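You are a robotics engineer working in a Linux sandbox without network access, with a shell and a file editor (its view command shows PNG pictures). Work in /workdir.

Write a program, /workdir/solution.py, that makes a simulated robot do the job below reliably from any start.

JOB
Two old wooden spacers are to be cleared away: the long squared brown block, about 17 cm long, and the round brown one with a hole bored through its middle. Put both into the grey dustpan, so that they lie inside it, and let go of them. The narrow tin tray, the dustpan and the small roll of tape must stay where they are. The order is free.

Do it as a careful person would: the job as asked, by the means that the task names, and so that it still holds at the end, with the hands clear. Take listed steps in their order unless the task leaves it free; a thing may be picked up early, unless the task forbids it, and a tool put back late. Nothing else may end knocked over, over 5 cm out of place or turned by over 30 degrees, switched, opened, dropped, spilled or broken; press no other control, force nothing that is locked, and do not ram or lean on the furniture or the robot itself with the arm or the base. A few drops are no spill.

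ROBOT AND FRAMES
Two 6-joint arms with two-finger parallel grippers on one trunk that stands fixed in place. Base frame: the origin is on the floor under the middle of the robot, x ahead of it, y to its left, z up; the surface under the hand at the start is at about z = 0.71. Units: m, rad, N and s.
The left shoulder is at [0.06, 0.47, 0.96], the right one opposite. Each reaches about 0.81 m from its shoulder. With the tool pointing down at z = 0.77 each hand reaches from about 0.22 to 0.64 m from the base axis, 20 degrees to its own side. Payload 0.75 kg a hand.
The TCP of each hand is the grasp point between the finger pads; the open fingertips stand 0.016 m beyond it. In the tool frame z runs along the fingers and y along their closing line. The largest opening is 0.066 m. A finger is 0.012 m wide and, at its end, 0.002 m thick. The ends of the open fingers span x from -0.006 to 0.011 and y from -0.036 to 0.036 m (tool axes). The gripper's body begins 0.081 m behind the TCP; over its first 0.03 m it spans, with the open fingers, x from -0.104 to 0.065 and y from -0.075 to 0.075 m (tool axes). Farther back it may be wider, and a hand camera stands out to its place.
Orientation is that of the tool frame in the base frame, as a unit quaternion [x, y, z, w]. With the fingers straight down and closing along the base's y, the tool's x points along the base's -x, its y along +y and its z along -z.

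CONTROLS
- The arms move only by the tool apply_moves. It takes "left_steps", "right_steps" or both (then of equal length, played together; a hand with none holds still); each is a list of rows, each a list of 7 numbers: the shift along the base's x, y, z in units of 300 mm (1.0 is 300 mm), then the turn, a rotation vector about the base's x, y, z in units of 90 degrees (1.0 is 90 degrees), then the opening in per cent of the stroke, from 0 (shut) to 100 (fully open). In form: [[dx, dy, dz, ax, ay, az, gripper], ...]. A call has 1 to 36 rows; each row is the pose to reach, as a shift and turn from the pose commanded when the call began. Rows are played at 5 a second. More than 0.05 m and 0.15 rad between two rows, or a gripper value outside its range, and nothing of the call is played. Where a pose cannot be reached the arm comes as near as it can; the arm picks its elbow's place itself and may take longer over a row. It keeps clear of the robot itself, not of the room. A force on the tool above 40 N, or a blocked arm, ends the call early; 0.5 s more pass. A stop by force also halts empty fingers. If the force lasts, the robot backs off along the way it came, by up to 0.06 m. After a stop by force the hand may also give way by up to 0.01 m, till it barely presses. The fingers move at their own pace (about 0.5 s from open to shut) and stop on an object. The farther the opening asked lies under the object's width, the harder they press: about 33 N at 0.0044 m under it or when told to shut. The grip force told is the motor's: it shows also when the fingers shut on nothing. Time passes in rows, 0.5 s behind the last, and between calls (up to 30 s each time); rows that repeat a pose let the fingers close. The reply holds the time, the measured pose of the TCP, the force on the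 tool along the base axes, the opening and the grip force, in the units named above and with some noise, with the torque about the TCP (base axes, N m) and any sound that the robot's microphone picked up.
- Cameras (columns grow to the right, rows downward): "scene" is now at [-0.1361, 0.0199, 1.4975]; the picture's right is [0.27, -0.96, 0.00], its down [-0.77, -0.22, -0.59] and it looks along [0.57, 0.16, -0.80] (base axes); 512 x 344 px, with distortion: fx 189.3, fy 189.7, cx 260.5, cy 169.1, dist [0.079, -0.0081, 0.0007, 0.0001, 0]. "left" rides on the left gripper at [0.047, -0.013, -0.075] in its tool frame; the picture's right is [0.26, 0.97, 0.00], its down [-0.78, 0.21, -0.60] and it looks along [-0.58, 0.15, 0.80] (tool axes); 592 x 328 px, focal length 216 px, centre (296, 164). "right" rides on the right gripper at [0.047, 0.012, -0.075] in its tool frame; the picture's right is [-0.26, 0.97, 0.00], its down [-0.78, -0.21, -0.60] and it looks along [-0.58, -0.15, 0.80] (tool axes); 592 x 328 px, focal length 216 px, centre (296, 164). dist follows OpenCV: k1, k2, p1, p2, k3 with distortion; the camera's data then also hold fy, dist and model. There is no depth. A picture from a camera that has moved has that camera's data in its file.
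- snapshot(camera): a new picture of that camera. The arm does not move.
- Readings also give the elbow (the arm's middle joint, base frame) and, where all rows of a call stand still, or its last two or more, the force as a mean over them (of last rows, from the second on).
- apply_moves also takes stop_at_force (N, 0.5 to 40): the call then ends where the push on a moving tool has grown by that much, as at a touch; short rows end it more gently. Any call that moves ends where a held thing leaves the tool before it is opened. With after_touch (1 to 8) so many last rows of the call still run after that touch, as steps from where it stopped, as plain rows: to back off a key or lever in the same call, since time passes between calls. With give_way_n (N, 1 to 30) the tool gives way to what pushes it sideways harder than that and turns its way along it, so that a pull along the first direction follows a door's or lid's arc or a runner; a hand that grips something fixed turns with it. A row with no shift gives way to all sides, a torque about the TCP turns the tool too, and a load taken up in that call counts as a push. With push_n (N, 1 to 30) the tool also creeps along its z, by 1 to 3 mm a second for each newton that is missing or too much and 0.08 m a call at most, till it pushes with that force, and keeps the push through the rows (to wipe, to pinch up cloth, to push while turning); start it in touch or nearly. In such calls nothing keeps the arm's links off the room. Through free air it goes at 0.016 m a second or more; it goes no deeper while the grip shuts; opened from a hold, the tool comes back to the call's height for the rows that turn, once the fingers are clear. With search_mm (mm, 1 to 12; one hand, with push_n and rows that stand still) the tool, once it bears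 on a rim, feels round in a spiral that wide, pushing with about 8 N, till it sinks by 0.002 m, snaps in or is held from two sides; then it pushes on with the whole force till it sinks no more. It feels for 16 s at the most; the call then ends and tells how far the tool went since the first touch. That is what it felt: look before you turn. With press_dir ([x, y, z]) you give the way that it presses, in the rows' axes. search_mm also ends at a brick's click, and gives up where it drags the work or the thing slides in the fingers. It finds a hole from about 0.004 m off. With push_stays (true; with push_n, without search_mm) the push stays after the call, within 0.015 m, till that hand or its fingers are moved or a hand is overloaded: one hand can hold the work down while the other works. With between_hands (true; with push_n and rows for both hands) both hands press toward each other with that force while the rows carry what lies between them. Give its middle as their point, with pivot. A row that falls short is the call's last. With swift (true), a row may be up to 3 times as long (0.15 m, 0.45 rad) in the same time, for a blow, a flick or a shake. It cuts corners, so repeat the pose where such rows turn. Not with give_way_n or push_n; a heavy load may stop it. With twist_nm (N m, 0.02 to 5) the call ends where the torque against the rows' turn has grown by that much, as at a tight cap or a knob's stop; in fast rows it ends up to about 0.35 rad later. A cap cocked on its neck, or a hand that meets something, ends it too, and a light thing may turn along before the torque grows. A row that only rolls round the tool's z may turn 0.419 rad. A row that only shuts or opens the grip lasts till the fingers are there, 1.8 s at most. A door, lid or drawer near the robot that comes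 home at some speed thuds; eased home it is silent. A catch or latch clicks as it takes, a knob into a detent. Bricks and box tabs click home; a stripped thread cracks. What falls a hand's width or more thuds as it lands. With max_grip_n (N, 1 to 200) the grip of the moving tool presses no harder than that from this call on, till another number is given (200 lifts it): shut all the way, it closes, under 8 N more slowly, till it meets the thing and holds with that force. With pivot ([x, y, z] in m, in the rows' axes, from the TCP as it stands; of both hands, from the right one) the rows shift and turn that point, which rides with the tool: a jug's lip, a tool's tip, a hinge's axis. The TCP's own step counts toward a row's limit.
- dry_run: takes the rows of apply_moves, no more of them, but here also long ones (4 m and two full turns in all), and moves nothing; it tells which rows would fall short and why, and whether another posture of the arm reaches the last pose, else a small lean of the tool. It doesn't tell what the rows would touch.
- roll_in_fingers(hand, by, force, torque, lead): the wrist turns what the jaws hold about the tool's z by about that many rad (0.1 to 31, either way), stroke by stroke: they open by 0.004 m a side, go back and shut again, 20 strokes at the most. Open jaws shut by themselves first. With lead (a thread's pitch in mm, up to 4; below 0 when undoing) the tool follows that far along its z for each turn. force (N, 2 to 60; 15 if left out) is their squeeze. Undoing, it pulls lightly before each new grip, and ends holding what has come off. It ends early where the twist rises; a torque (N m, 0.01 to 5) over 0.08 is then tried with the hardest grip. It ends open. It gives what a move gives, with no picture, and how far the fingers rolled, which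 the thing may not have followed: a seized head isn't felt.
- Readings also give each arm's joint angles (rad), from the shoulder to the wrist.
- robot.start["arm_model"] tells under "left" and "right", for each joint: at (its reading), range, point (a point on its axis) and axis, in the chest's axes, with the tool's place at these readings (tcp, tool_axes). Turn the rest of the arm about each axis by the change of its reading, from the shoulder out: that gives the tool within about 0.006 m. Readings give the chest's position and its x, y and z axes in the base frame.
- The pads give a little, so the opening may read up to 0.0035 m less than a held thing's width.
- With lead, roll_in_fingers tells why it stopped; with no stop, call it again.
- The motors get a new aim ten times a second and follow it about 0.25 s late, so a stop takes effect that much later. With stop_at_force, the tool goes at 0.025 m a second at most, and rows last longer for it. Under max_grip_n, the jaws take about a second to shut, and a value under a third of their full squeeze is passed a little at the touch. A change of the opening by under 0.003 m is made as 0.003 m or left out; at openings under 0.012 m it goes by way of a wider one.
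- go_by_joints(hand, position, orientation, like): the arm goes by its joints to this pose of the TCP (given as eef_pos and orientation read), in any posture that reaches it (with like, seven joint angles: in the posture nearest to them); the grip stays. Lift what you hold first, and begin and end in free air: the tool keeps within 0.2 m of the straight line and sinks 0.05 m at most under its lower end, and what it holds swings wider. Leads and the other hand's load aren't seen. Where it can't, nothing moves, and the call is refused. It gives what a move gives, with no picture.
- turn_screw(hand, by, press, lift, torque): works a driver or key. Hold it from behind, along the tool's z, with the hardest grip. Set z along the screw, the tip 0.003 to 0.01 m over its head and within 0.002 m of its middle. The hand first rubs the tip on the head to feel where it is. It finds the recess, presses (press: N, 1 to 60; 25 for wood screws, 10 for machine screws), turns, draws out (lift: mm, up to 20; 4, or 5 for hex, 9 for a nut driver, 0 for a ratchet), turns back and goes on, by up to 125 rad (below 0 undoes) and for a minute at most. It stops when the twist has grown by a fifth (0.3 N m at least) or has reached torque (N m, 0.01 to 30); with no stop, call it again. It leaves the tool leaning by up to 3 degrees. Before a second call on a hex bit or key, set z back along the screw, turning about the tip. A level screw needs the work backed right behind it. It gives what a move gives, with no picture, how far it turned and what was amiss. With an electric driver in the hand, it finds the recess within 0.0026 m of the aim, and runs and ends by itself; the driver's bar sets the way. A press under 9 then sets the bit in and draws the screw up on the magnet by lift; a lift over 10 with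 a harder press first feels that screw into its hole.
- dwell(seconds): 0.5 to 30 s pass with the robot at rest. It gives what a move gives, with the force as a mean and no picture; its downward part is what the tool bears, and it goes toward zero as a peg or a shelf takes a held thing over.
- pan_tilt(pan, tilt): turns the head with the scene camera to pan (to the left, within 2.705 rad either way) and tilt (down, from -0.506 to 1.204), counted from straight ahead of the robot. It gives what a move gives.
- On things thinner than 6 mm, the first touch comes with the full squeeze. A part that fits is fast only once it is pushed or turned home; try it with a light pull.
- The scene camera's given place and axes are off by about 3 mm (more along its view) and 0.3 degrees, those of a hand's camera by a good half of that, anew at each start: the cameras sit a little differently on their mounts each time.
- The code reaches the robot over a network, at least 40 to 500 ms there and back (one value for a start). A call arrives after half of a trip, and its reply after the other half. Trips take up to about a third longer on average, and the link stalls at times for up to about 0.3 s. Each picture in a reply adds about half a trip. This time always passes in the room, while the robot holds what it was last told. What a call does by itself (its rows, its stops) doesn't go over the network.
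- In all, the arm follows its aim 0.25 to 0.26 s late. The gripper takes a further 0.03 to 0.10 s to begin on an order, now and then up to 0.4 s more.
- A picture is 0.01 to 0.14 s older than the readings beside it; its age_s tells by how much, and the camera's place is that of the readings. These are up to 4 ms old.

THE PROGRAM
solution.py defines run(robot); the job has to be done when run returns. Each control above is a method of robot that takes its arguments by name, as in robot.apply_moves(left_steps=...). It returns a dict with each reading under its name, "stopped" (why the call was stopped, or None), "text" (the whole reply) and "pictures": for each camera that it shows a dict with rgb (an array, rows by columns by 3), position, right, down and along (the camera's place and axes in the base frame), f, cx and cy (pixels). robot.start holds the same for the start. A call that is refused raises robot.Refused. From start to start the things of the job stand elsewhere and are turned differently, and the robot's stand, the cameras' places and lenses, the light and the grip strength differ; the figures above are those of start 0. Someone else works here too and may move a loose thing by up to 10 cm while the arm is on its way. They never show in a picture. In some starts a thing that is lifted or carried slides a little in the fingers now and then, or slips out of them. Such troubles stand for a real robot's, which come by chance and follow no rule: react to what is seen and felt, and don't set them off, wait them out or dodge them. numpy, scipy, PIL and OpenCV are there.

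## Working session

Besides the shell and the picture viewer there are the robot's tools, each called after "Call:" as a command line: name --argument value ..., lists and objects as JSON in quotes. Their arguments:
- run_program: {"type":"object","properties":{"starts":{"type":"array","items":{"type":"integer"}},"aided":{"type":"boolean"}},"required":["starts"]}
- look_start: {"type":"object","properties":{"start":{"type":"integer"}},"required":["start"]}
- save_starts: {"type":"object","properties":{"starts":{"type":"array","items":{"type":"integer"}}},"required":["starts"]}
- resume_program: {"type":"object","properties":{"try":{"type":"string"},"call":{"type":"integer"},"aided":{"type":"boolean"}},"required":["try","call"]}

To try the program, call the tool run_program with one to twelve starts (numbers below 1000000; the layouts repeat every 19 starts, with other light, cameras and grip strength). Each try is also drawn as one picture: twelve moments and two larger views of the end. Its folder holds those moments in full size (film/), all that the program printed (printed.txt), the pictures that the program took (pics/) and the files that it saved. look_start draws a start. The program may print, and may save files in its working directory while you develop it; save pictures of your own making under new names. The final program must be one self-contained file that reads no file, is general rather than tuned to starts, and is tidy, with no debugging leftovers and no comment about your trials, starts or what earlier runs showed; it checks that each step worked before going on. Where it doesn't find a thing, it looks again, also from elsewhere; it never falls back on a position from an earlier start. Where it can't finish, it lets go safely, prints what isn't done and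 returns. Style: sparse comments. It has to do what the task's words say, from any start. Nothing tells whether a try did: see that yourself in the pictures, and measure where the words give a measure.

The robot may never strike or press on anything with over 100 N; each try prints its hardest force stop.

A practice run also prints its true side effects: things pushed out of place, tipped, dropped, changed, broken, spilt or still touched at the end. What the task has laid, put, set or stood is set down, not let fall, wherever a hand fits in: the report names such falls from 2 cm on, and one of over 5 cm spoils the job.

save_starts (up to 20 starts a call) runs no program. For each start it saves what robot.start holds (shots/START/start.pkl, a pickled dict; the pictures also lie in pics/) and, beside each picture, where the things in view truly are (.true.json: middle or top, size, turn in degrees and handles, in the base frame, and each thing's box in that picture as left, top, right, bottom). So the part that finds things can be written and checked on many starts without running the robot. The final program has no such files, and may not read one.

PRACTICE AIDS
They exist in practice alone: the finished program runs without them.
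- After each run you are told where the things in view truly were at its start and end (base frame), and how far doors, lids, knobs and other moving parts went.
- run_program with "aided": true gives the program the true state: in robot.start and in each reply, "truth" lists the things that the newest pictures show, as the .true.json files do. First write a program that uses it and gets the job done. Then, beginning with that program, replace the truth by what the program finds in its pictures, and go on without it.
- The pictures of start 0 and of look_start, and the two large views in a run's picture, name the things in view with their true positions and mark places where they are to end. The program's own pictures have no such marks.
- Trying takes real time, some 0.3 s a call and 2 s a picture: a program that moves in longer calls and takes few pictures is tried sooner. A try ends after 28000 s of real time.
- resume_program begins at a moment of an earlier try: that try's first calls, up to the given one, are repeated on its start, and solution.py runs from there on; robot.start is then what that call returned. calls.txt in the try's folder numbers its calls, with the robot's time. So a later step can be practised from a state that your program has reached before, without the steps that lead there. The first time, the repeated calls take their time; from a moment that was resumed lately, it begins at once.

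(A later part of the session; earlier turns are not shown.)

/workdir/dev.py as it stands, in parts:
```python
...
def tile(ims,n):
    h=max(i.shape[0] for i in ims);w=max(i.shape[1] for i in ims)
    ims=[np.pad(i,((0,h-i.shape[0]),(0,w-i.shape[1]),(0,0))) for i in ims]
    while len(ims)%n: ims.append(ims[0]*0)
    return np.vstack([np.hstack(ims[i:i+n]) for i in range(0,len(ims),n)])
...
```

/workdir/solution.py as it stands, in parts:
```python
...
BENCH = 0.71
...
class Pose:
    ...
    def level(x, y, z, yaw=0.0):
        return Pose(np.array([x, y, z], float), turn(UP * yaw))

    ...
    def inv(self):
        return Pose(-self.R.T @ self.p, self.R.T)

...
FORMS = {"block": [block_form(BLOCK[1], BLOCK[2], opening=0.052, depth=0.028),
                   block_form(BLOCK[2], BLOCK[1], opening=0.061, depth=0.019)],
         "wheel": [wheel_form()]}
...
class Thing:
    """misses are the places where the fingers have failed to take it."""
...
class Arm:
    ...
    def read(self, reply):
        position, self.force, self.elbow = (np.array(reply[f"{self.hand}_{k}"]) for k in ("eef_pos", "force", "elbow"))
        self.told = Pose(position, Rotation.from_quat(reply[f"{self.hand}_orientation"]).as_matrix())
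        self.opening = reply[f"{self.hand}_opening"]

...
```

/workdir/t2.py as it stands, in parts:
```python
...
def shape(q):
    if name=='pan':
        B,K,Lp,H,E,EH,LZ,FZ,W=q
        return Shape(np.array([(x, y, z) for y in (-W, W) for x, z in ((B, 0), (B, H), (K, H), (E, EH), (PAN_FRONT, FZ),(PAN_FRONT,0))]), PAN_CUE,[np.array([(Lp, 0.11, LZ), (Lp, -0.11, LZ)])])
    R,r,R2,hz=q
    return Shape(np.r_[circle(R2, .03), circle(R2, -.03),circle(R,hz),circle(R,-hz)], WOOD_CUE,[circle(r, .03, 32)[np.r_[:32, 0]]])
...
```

Call:
run_program --starts '[1000,1001,1002,1003,1004,1005,1006,1007,1008,1009,1010,1011]'

```text
start 1000: the program ran to its end; ended at 137 s after 76 calls; force stops 0; side effects: none; picture: runs/025_start1000/film.png
truly, at the start (base frame, m): wood offcut middle [0.383, -0.37, 0.739], turned -90.0 degrees; dustpan middle [0.391, -0.069, 0.742], turned 167.0 degrees; bored wood wheel middle [0.439, 0.242, 0.74], turned -120.0 degrees; tin spares tray middle [0.383, -0.37, 0.73], turned 0.0 degrees
truly, at the end (base frame, m): wood offcut middle [0.33, -0.126, 0.74], turned -101.0 degrees; dustpan middle [0.391, -0.069, 0.742], turned 167.0 degrees; bored wood wheel middle [0.352, -0.025, 0.744], turned 90.0 degrees; tin spares tray middle [0.383, -0.37, 0.73], turned 0.0 degrees
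the wheel is not where it was seen
Both lie in the dustpan.

start 1001: the program ran to its end; ended at 213 s after 109 calls; force stops 0; side effects: none; picture: runs/025_start1001/film.png
truly, at the start (base frame, m): wood offcut middle [0.45, -0.473, 0.739], turned -90.0 degrees; dustpan middle [0.598, -0.182, 0.742], turned -130.0 degrees; bored wood wheel middle [0.452, 0.21, 0.74], turned 19.0 degrees; tin spares tray middle [0.45, -0.473, 0.73], turned 0.0 degrees
truly, at the end (base frame, m): wood offcut middle [0.51, -0.167, 0.74], turned -37.0 degrees; dustpan middle [0.598, -0.182, 0.742], turned -130.0 degrees; bored wood wheel middle [0.594, -0.239, 0.744], turned -43.0 degrees; tin spares tray middle [0.45, -0.473, 0.73], turned 0.0 degrees
the wheel is not where it was seen
Both lie in the dustpan.

start 1002: the program ran to its end; ended at 234 s after 99 calls; force stops 0; side effects: none; picture: runs/025_start1002/film.png
truly, at the start (base frame, m): wood offcut middle [0.5, -0.262, 0.739], turned -90.0 degrees; dustpan middle [0.529, 0.001, 0.742], turned -94.0 degrees; bored wood wheel middle [0.513, 0.283, 0.74], turned -171.0 degrees; tin spares tray middle [0.5, -0.262, 0.73], turned 0.0 degrees
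truly, at the end (base frame, m): wood offcut middle [0.449, -0.033, 0.74], turned -5.0 degrees; dustpan middle [0.53, 0.006, 0.742], turned -94.0 degrees; bored wood wheel middle [0.54, -0.03, 0.744], turned -86.0 degrees
the block has slipped out
the wheel is not where it was seen
Both lie in the dustpan.

start 1003: the program ran to its end; ended at 220 s after 99 calls; force stops 0; side effects: none; picture: runs/025_start1003/film.png
truly, at the start (base frame, m): wood offcut middle [0.45, -0.41, 0.739], turned -90.0 degrees; dustpan middle [0.581, -0.098, 0.742], turned 84.0 degrees; bored wood wheel middle [0.291, 0.21, 0.74], turned -112.0 degrees; tin spares tray middle [0.45, -0.41, 0.73], turned 0.0 degrees; insulating tape roll middle [0.65, -0.49, 0.718], turned -90.0 degrees
truly, at the end (base frame, m): wood offcut middle [0.508, -0.043, 0.74], turned 170.0 degrees; dustpan middle [0.577, -0.1, 0.742], turned 85.0 degrees; bored wood wheel middle [0.606, -0.073, 0.744], turned -79.0 degrees; tin spares tray middle [0.45, -0.41, 0.73], turned 0.0 degrees
Both lie in the dustpan.

start 1004: the program ran to its end; ended at 163 s after 84 calls; force stops 0; side effects: none; picture: runs/025_start1004/film.png
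truly, at the start (base frame, m): wood offcut middle [0.5, -0.296, 0.739], turned -90.0 degrees; dustpan middle [0.476, 0.013, 0.742], turned 58.0 degrees; bored wood wheel middle [0.417, 0.355, 0.74], turned 72.0 degrees; tin spares tray middle [0.5, -0.296, 0.73], turned 0.0 degrees
truly, at the end (base frame, m): wood offcut middle [0.572, 0.016, 0.74], turned -39.0 degrees; dustpan middle [0.476, 0.013, 0.742], turned 58.0 degrees; bored wood wheel middle [0.479, 0.071, 0.744], turned 175.0 degrees
the wheel is not where it was seen
Both lie in the dustpan.

start 1005: the program ran to its end; ended at 146 s after 79 calls; force stops 0; side effects: none; picture: runs/025_start1005/film.png
truly, at the start (base frame, m): wood offcut middle [0.388, -0.32, 0.739], turned -90.0 degrees; dustpan middle [0.484, -0.037, 0.742], turned 129.0 degrees; bored wood wheel middle [0.438, 0.28, 0.74], turned 122.0 degrees; tin spares tray middle [0.388, -0.32, 0.73], turned 0.0 degrees
truly, at the end (base frame, m): wood offcut middle [0.395, -0.045, 0.74], turned 35.0 degrees; dustpan middle [0.484, -0.037, 0.742], turned 129.0 degrees; bored wood wheel middle [0.474, 0.024, 0.744], turned -147.0 degrees; tin spares tray middle [0.388, -0.32, 0.73], turned 0.0 degrees
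the wheel is not where it was seen
Both lie in the dustpan.

start 1006: the program ran to its end; ended at 160 s after 75 calls; force stops 1, the hardest at 40 N; side effects: none; picture: runs/025_start1006/film.png
truly, at the start (base frame, m): wood offcut middle [0.5, -0.368, 0.739], turned -90.0 degrees; dustpan middle [0.435, -0.064, 0.742], turned -16.0 degrees; bored wood wheel middle [0.352, 0.265, 0.74], turned -5.0 degrees; tin spares tray middle [0.5, -0.368, 0.73], turned 0.0 degrees
truly, at the end (base frame, m): wood offcut middle [0.462, -0.137, 0.74], turned -103.0 degrees; dustpan middle [0.433, -0.063, 0.742], turned -16.0 degrees; bored wood wheel middle [0.473, -0.042, 0.744], turned 79.0 degrees; tin spares tray middle [0.5, -0.368, 0.73], turned 0.0 degrees
Both lie in the dustpan.

start 1007: the program ran to its end; ended at 252 s after 110 calls; force stops 0; side effects: none; picture: runs/025_start1007/film.png
truly, at the start (base frame, m): wood offcut middle [0.45, -0.302, 0.739], turned -90.0 degrees; dustpan middle [0.585, -0.063, 0.742], turned -170.0 degrees; bored wood wheel middle [0.295, 0.241, 0.74], turned 74.0 degrees; tin spares tray middle [0.45, -0.302, 0.73], turned 0.0 degrees
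truly, at the end (base frame, m): wood offcut middle [0.551, -0.145, 0.74], turned 101.0 degrees; dustpan middle [0.585, -0.063, 0.742], turned -170.0 degrees; bored wood wheel middle [0.527, -0.048, 0.744], turned -177.0 degrees; tin spares tray middle [0.45, -0.302, 0.73], turned 0.0 degrees
the wheel is not where it was seen
Both lie in the dustpan.

start 1008: the program ran to its end; ended at 206 s after 89 calls; force stops 1, the hardest at 40 N; side effects: none; picture: runs/025_start1008/film.png
truly, at the start (base frame, m): wood offcut middle [0.45, -0.418, 0.739], turned -90.0 degrees; dustpan middle [0.515, -0.127, 0.742], turned -174.0 degrees; bored wood wheel middle [0.331, 0.104, 0.74], turned 78.0 degrees; tin spares tray middle [0.45, -0.418, 0.73], turned 0.0 degrees; insulating tape roll middle [0.65, -0.498, 0.718], turned -90.0 degrees
truly, at the end (base frame, m): wood offcut middle [0.471, -0.202, 0.74], turned -82.0 degrees; dustpan middle [0.515, -0.127, 0.742], turned -174.0 degrees; bored wood wheel middle [0.47, -0.103, 0.744], turned 24.0 degrees; tin spares tray middle [0.45, -0.418, 0.73], turned 0.0 degrees
the wheel has slipped out
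Both lie in the dustpan.

start 1009: the program ran to its end; ended at 145 s after 69 calls; force stops 0; side effects: none; picture: runs/025_start1009/film.png
truly, at the start (base frame, m): wood offcut middle [0.45, -0.362, 0.739], turned -90.0 degrees; dustpan middle [0.519, -0.059, 0.742], turned 151.0 degrees; bored wood wheel middle [0.304, 0.239, 0.74], turned -157.0 degrees; tin spares tray middle [0.45, -0.362, 0.73], turned 0.0 degrees
truly, at the end (base frame, m): wood offcut middle [0.44, -0.095, 0.74], turned 65.0 degrees; dustpan middle [0.518, -0.059, 0.742], turned 151.0 degrees; bored wood wheel middle [0.481, 0.004, 0.744], turned 40.0 degrees; tin spares tray middle [0.45, -0.362, 0.73], turned 0.0 degrees
Both lie in the dustpan.

start 1010: the program ran to its end; ended at 190 s after 96 calls; force stops 1, the hardest at 40 N; side effects: none; picture: runs/025_start1010/film.png
truly, at the start (base frame, m): wood offcut middle [0.45, -0.392, 0.739], turned -90.0 degrees; dustpan middle [0.479, -0.103, 0.742], turned 90.0 degrees; bored wood wheel middle [0.365, 0.296, 0.74], turned 15.0 degrees; tin spares tray middle [0.45, -0.392, 0.73], turned 0.0 degrees
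truly, at the end (base frame, m): wood offcut middle [0.408, -0.052, 0.74], turned 175.0 degrees; dustpan middle [0.479, -0.102, 0.742], turned 90.0 degrees; bored wood wheel middle [0.504, -0.042, 0.744], turned 161.0 degrees; tin spares tray middle [0.45, -0.392, 0.73], turned 0.0 degrees
the wheel is not where it was seen
the wheel has slipped out
Both lie in the dustpan.

start 1011: the program ran to its end; ended at 144 s after 67 calls; force stops 0; side effects: none; picture: runs/025_start1011/film.png
truly, at the start (base frame, m): wood offcut middle [0.45, -0.257, 0.739], turned -90.0 degrees; dustpan middle [0.418, 0.004, 0.742], turned -73.0 degrees; bored wood wheel middle [0.359, 0.373, 0.74], turned 133.0 degrees; tin spares tray middle [0.45, -0.257, 0.73], turned 0.0 degrees
truly, at the end (base frame, m): wood offcut middle [0.357, -0.058, 0.74], turned 15.0 degrees; dustpan middle [0.418, 0.006, 0.742], turned -74.0 degrees; bored wood wheel middle [0.45, -0.027, 0.744], turned -151.0 degrees; tin spares tray middle [0.45, -0.257, 0.73], turned 0.0 degrees
Both lie in the dustpan.
```

```bash
cd /workdir && ls runs/025_start1006 runs/025_start1006/film | head -40; grep -n -i -B1 "stop" runs/025_start10{06,08,10}/calls.txt | cut -c1-330; cat > fin.py <<'EOF'
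import numpy as np
from solution import *
D=[(1000,(.33,-.126,-101),(.391,-.069,167),(.352,-.025)),(1001,(.51,-.167,-37),(.598,-.182,-130),(.594,-.239)),(1002,(.449,-.033,-5),(.53,.006,-94),(.54,-.03)),
(1003,(.508,-.043,170),(.577,-.1,85),(.606,-.073)),(1004,(.572,.016,-39),(.476,.013,58),(.479,.071)),(1005,(.395,-.045,35),(.484,-.037,129),(.474,.024)),
(1006,(.462,-.137,-103),(.433,-.063,-16),(.473,-.042)),(1007,(.551,-.145,101),(.585,-.063,-170),(.527,-.048)),(1008,(.471,-.202,-82),(.515,-.127,-174),(.47,-.103)),
(1009,(.44,-.095,65),(.518,-.059,151),(.481,.004)),(1010,(.408,-.052,175),(.479,-.102,90),(.504,-.042)),(1011,(.357,-.058,15),(.418,.006,-74),(.45,-.027))]
print('pan floor: x -43..126 (lip to 171), y +-120')
for s,b,p,w in D:
    P=Pose.level(p[0],p[1],BENCH,np.radians(p[2])).inv()
    B=P(Thing(FORMS['block'][0],Pose.level(b[0],b[1],.74,np.radians(b[2]+90))).corners)*1000;W=P(Thing(FORMS['wheel'][0],Pose.level(*w,.744)).corners)*1000
    print(s,'block x %d..%d |y|<=%d'%(B[:,0].min(),B[:,0].max(),abs(B[:,1]).max()),' wheel x %d..%d |y|<=%d'%(W[:,0].min(),W[:,0].max(),abs(W[:,1]).max()))
EOF
python fin.py
```

```text
runs/025_start1006:
calls.txt
film
film.png
pics
printed.txt
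solution.py

runs/025_start1006/film:
00_0s.png
01_10s.png
02_30s.png
03_41s.png
04_54s.png
05_67s.png
06_84s.png
07_97s.png
08_118s.png
09_130s.png
10_157s.png
11_160s.png
pan floor: x -43..126 (lip to 171), y +-120
1000 block x -38..132 |y|<=89  wheel x -14..109 |y|<=96
1001 block x -40..130 |y|<=98  wheel x -15..108 |y|<=95
1002 block x -40..129 |y|<=97  wheel x -26..97 |y|<=74
1003 block x -35..136 |y|<=98  wheel x -32..91 |y|<=88
1004 block x -33..139 |y|<=107  wheel x -11..112 |y|<=90
1005 block x -36..135 |y|<=97  wheel x -8..115 |y|<=92
1006 block x -37..134 |y|<=85  wheel x -29..94 |y|<=93
1007 block x -37..133 |y|<=93  wheel x -7..116 |y|<=86
1008 block x -33..137 |y|<=90  wheel x -19..104 |y|<=90
1009 block x -35..136 |y|<=92  wheel x 0..124 |y|<=99
1010 block x -36..136 |y|<=95  wheel x -2..122 |y|<=87
1011 block x -40..129 |y|<=95  wheel x -21..102 |y|<=83
```

View /workdir/runs/025_start1002/film.png

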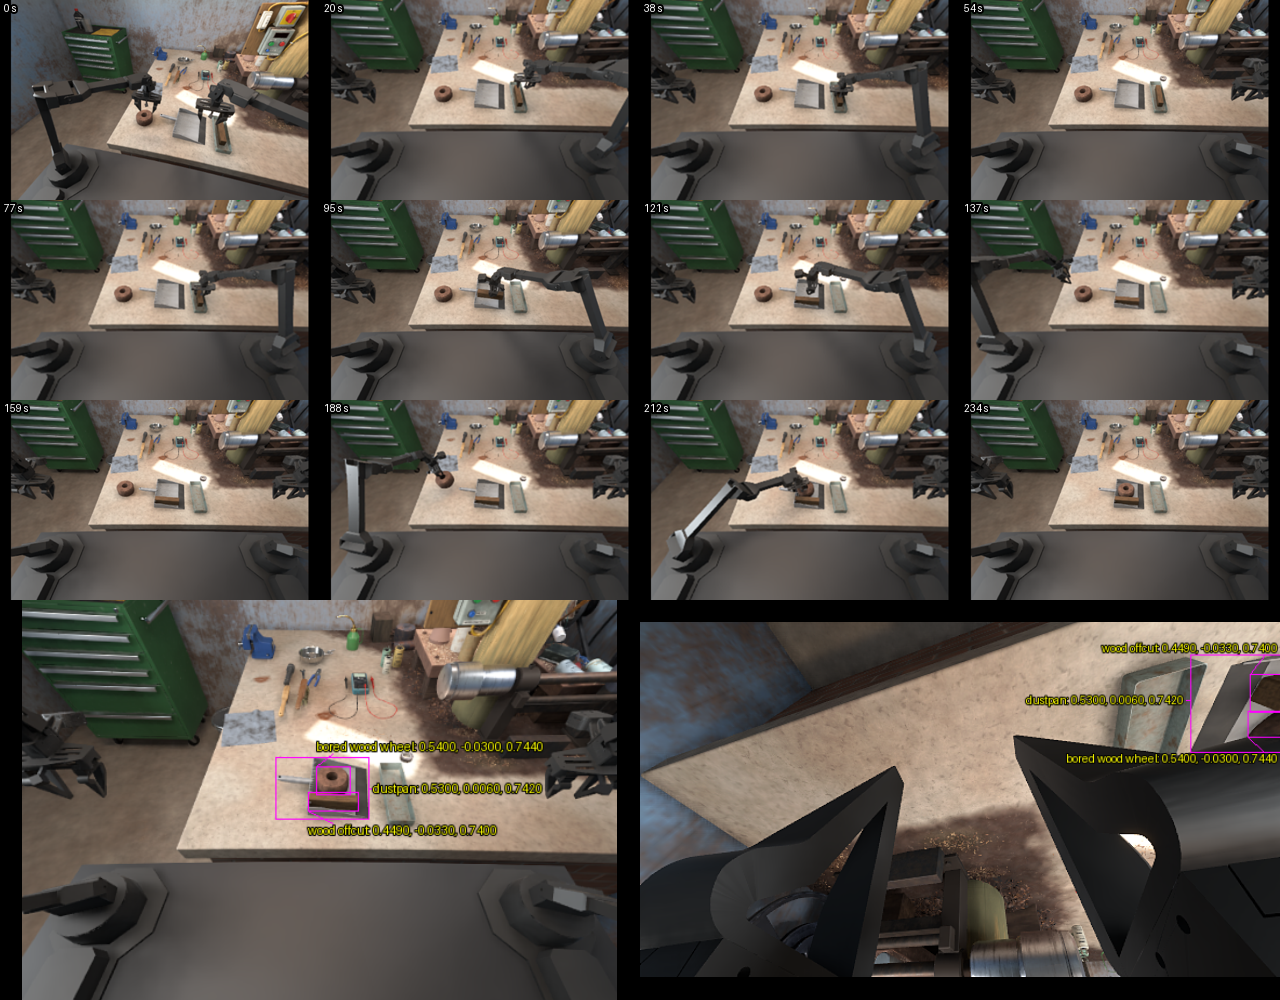

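Call:
run_program --starts '[1012,1013,1014,1015,1016,1017,1018]'

```text
start 1012: the program ran to its end; ended at 142 s after 67 calls; force stops 0; side effects: none; picture: runs/026_start1012/film.png
truly, at the start (base frame, m): wood offcut middle [0.45, -0.281, 0.739], turned -90.0 degrees; dustpan middle [0.375, 0.035, 0.742], turned 11.0 degrees; bored wood wheel middle [0.295, 0.357, 0.74], turned -124.0 degrees; tin spares tray middle [0.45, -0.281, 0.73], turned 0.0 degrees
truly, at the end (base frame, m): wood offcut middle [0.438, -0.018, 0.74], turned 107.0 degrees; dustpan middle [0.375, 0.035, 0.742], turned 11.0 degrees; bored wood wheel middle [0.412, 0.076, 0.744], turned -83.0 degrees; tin spares tray middle [0.45, -0.281, 0.73], turned 0.0 degrees
Both lie in the dustpan.

start 1013: the program ran to its end; ended at 132 s after 70 calls; force stops 0; side effects: none; picture: runs/026_start1013/film.png
truly, at the start (base frame, m): wood offcut middle [0.5, -0.273, 0.739], turned -90.0 degrees; dustpan middle [0.561, 0.08, 0.742], turned 174.0 degrees; bored wood wheel middle [0.581, 0.349, 0.74], turned -137.0 degrees; tin spares tray middle [0.5, -0.273, 0.73], turned 0.0 degrees
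truly, at the end (base frame, m): wood offcut middle [0.502, 0.011, 0.74], turned -98.0 degrees; dustpan middle [0.561, 0.08, 0.742], turned 174.0 degrees; bored wood wheel middle [0.506, 0.116, 0.744], turned -169.0 degrees
Both lie in the dustpan.

start 1014: the program ran to its end; ended at 138 s after 73 calls; force stops 0; side effects: none; picture: runs/026_start1014/film.png
truly, at the start (base frame, m): wood offcut middle [0.45, -0.366, 0.739], turned -90.0 degrees; dustpan middle [0.506, -0.008, 0.742], turned 4.0 degrees; bored wood wheel middle [0.334, 0.313, 0.74], turned 35.0 degrees; tin spares tray middle [0.45, -0.366, 0.73], turned 0.0 degrees
truly, at the end (base frame, m): wood offcut middle [0.562, -0.076, 0.74], turned 105.0 degrees; dustpan middle [0.506, -0.008, 0.742], turned 4.0 degrees; bored wood wheel middle [0.547, 0.032, 0.744], turned 150.0 degrees; tin spares tray middle [0.45, -0.366, 0.73], turned 0.0 degrees
Both lie in the dustpan.

start 1015: the program ran to its end; ended at 169 s after 78 calls; force stops 0; side effects: none; picture: runs/026_start1015/film.png
truly, at the start (base frame, m): wood offcut middle [0.396, -0.37, 0.739], turned -90.0 degrees; dustpan middle [0.466, -0.022, 0.742], turned 71.0 degrees; bored wood wheel middle [0.408, 0.312, 0.74], turned 177.0 degrees; tin spares tray middle [0.396, -0.37, 0.73], turned 0.0 degrees; insulating tape roll middle [0.596, -0.45, 0.718], turned -90.0 degrees
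truly, at the end (base frame, m): wood offcut middle [0.411, 0.051, 0.74], turned 159.0 degrees; dustpan middle [0.466, -0.022, 0.742], turned 71.0 degrees; bored wood wheel middle [0.507, 0.02, 0.744], turned -87.0 degrees; tin spares tray middle [0.396, -0.37, 0.73], turned 0.0 degrees
the wheel is not where it was seen
Both lie in the dustpan.

start 1016: the program ran to its end; ended at 136 s after 71 calls; force stops 0; side effects: none; picture: runs/026_start1016/film.png
truly, at the start (base frame, m): wood offcut middle [0.45, -0.319, 0.739], turned -90.0 degrees; dustpan middle [0.492, -0.011, 0.742], turned 52.0 degrees; bored wood wheel middle [0.34, 0.28, 0.74], turned -179.0 degrees; tin spares tray middle [0.45, -0.319, 0.73], turned 0.0 degrees
truly, at the end (base frame, m): wood offcut middle [0.576, -0.011, 0.74], turned 148.0 degrees; dustpan middle [0.491, -0.012, 0.742], turned 52.0 degrees; bored wood wheel middle [0.49, 0.048, 0.744], turned -61.0 degrees; tin spares tray middle [0.45, -0.318, 0.73], turned 0.0 degrees
Both lie in the dustpan.

start 1017: the program ran to its end; ended at 173 s after 80 calls; force stops 0; side effects: none; picture: runs/026_start1017/film.png
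truly, at the start (base frame, m): wood offcut middle [0.366, -0.32, 0.739], turned -90.0 degrees; dustpan middle [0.451, -0.049, 0.742], turned 95.0 degrees; bored wood wheel middle [0.369, 0.392, 0.74], turned 124.0 degrees; tin spares tray middle [0.366, -0.32, 0.73], turned 0.0 degrees
truly, at the end (base frame, m): wood offcut middle [0.374, -0.005, 0.74], turned -175.0 degrees; dustpan middle [0.451, -0.049, 0.742], turned 95.0 degrees; bored wood wheel middle [0.477, 0.01, 0.744], turned -167.0 degrees; tin spares tray middle [0.366, -0.32, 0.73], turned 0.0 degrees
the wheel is not where it was seen
Both lie in the dustpan.

start 1018: the program ran to its end; ended at 225 s after 122 calls; force stops 0; side effects: none; picture: runs/026_start1018/film.png
truly, at the start (base frame, m): wood offcut middle [0.45, -0.474, 0.739], turned -90.0 degrees; dustpan middle [0.558, -0.214, 0.742], turned 77.0 degrees; bored wood wheel middle [0.411, 0.161, 0.74], turned -69.0 degrees; tin spares tray middle [0.45, -0.474, 0.73], turned 0.0 degrees; insulating tape roll middle [0.65, -0.554, 0.718], turned -90.0 degrees
truly, at the end (base frame, m): wood offcut middle [0.492, -0.151, 0.74], turned -11.0 degrees; dustpan middle [0.558, -0.214, 0.742], turned 77.0 degrees; bored wood wheel middle [0.602, -0.174, 0.744], turned 43.0 degrees; tin spares tray middle [0.45, -0.473, 0.73], turned 0.0 degrees
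the block has slipped out
Both lie in the dustpan.
```

```bash
cd /workdir && head -8 runs/025_start1006/calls.txt | cut -c1-260; for s in 06 08 10; do echo; cut -c1-200 runs/025_start10$s/calls.txt | grep -n -i "force\|block\|halt" | head -3; done; md5sum solution.py
```

```text
1 4.7 s apply_moves
2 8.5 s apply_moves
3 10.0 s pan_tilt
4 10.4 s snapshot
5 18.9 s apply_moves
6 21.1 s apply_moves
7 21.4 s snapshot
8 24.7 s apply_moves



07901b6ac11321ce88a9b21517201124  solution.py
```

```bash
cd /workdir && python - <<'EOF'
s=open('fin.py').read();a=s.index('D=[');b=s.index("print('pan floor")
exec(s[:a]+"""D=[(1012,(.438,-.018,107),(.375,.035,11),(.412,.076)),(1013,(.502,.011,-98),(.561,.08,174),(.506,.116)),(1014,(.562,-.076,105),(.506,-.008,4),(.547,.032)),
(1015,(.411,.051,159),(.466,-.022,71),(.507,.02)),(1016,(.576,-.011,148),(.491,-.012,52),(.49,.048)),(1017,(.374,-.005,-175),(.451,-.049,95),(.477,.01)),(1018,(.492,-.151,-11),(.558,-.214,77),(.602,-.174))]
"""+s[b:])
import glob,cv2,numpy as np
from dev import tile
ims=[]
for d in sorted(glob.glob('runs/02[56]_*')):
    im=cv2.imread(sorted(glob.glob(d+'/film/*.png'))[-1]);h,w=im.shape[:2]
    im=cv2.resize(im[int(.25*h):int(.66*h),int(.33*w):int(.76*w)],(256,170),interpolation=cv2.INTER_CUBIC);cv2.putText(im,d[-4:],(3,14),0,.5,(0,0,255),1);ims.append(im)
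cv2.imwrite('pics/ends.png',tile(ims,5))
EOF
cat runs/02[56]_*/printed.txt | sort | uniq -c; cmp solution.py runs/026_start1018/solution.py && echo same
```

```text
pan floor: x -43..126 (lip to 171), y +-120
1012 block x -34..138 |y|<=90  wheel x -17..106 |y|<=95
1013 block x -34..137 |y|<=95  wheel x -3..120 |y|<=92
1014 block x -35..137 |y|<=105  wheel x -18..105 |y|<=98
1015 block x -34..136 |y|<=96  wheel x -8..114 |y|<=86
1016 block x -33..139 |y|<=92  wheel x -15..108 |y|<=99
1017 block x -34..135 |y|<=90  wheel x -5..118 |y|<=92
1018 block x -39..132 |y|<=98  wheel x -13..110 |y|<=95
     19 Both lie in the dustpan.
      2 the block has slipped out
      2 the wheel has slipped out
      9 the wheel is not where it was seen
same
```

View /workdir/pics/ends.png

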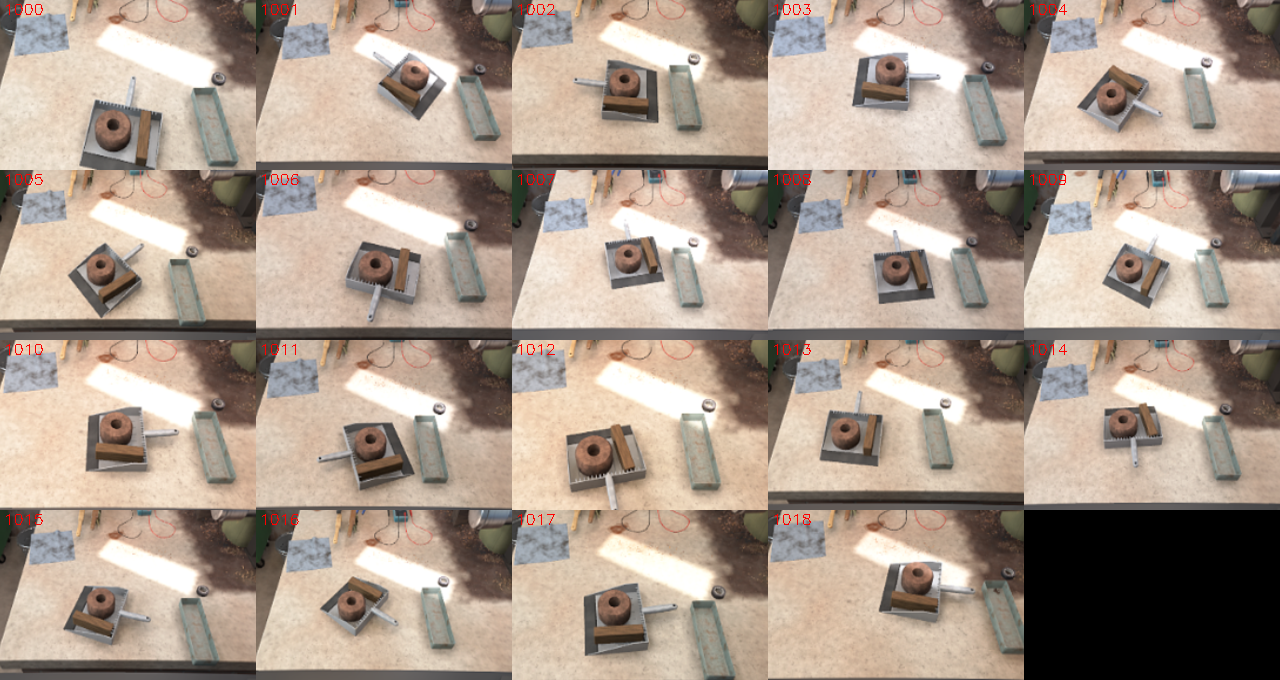

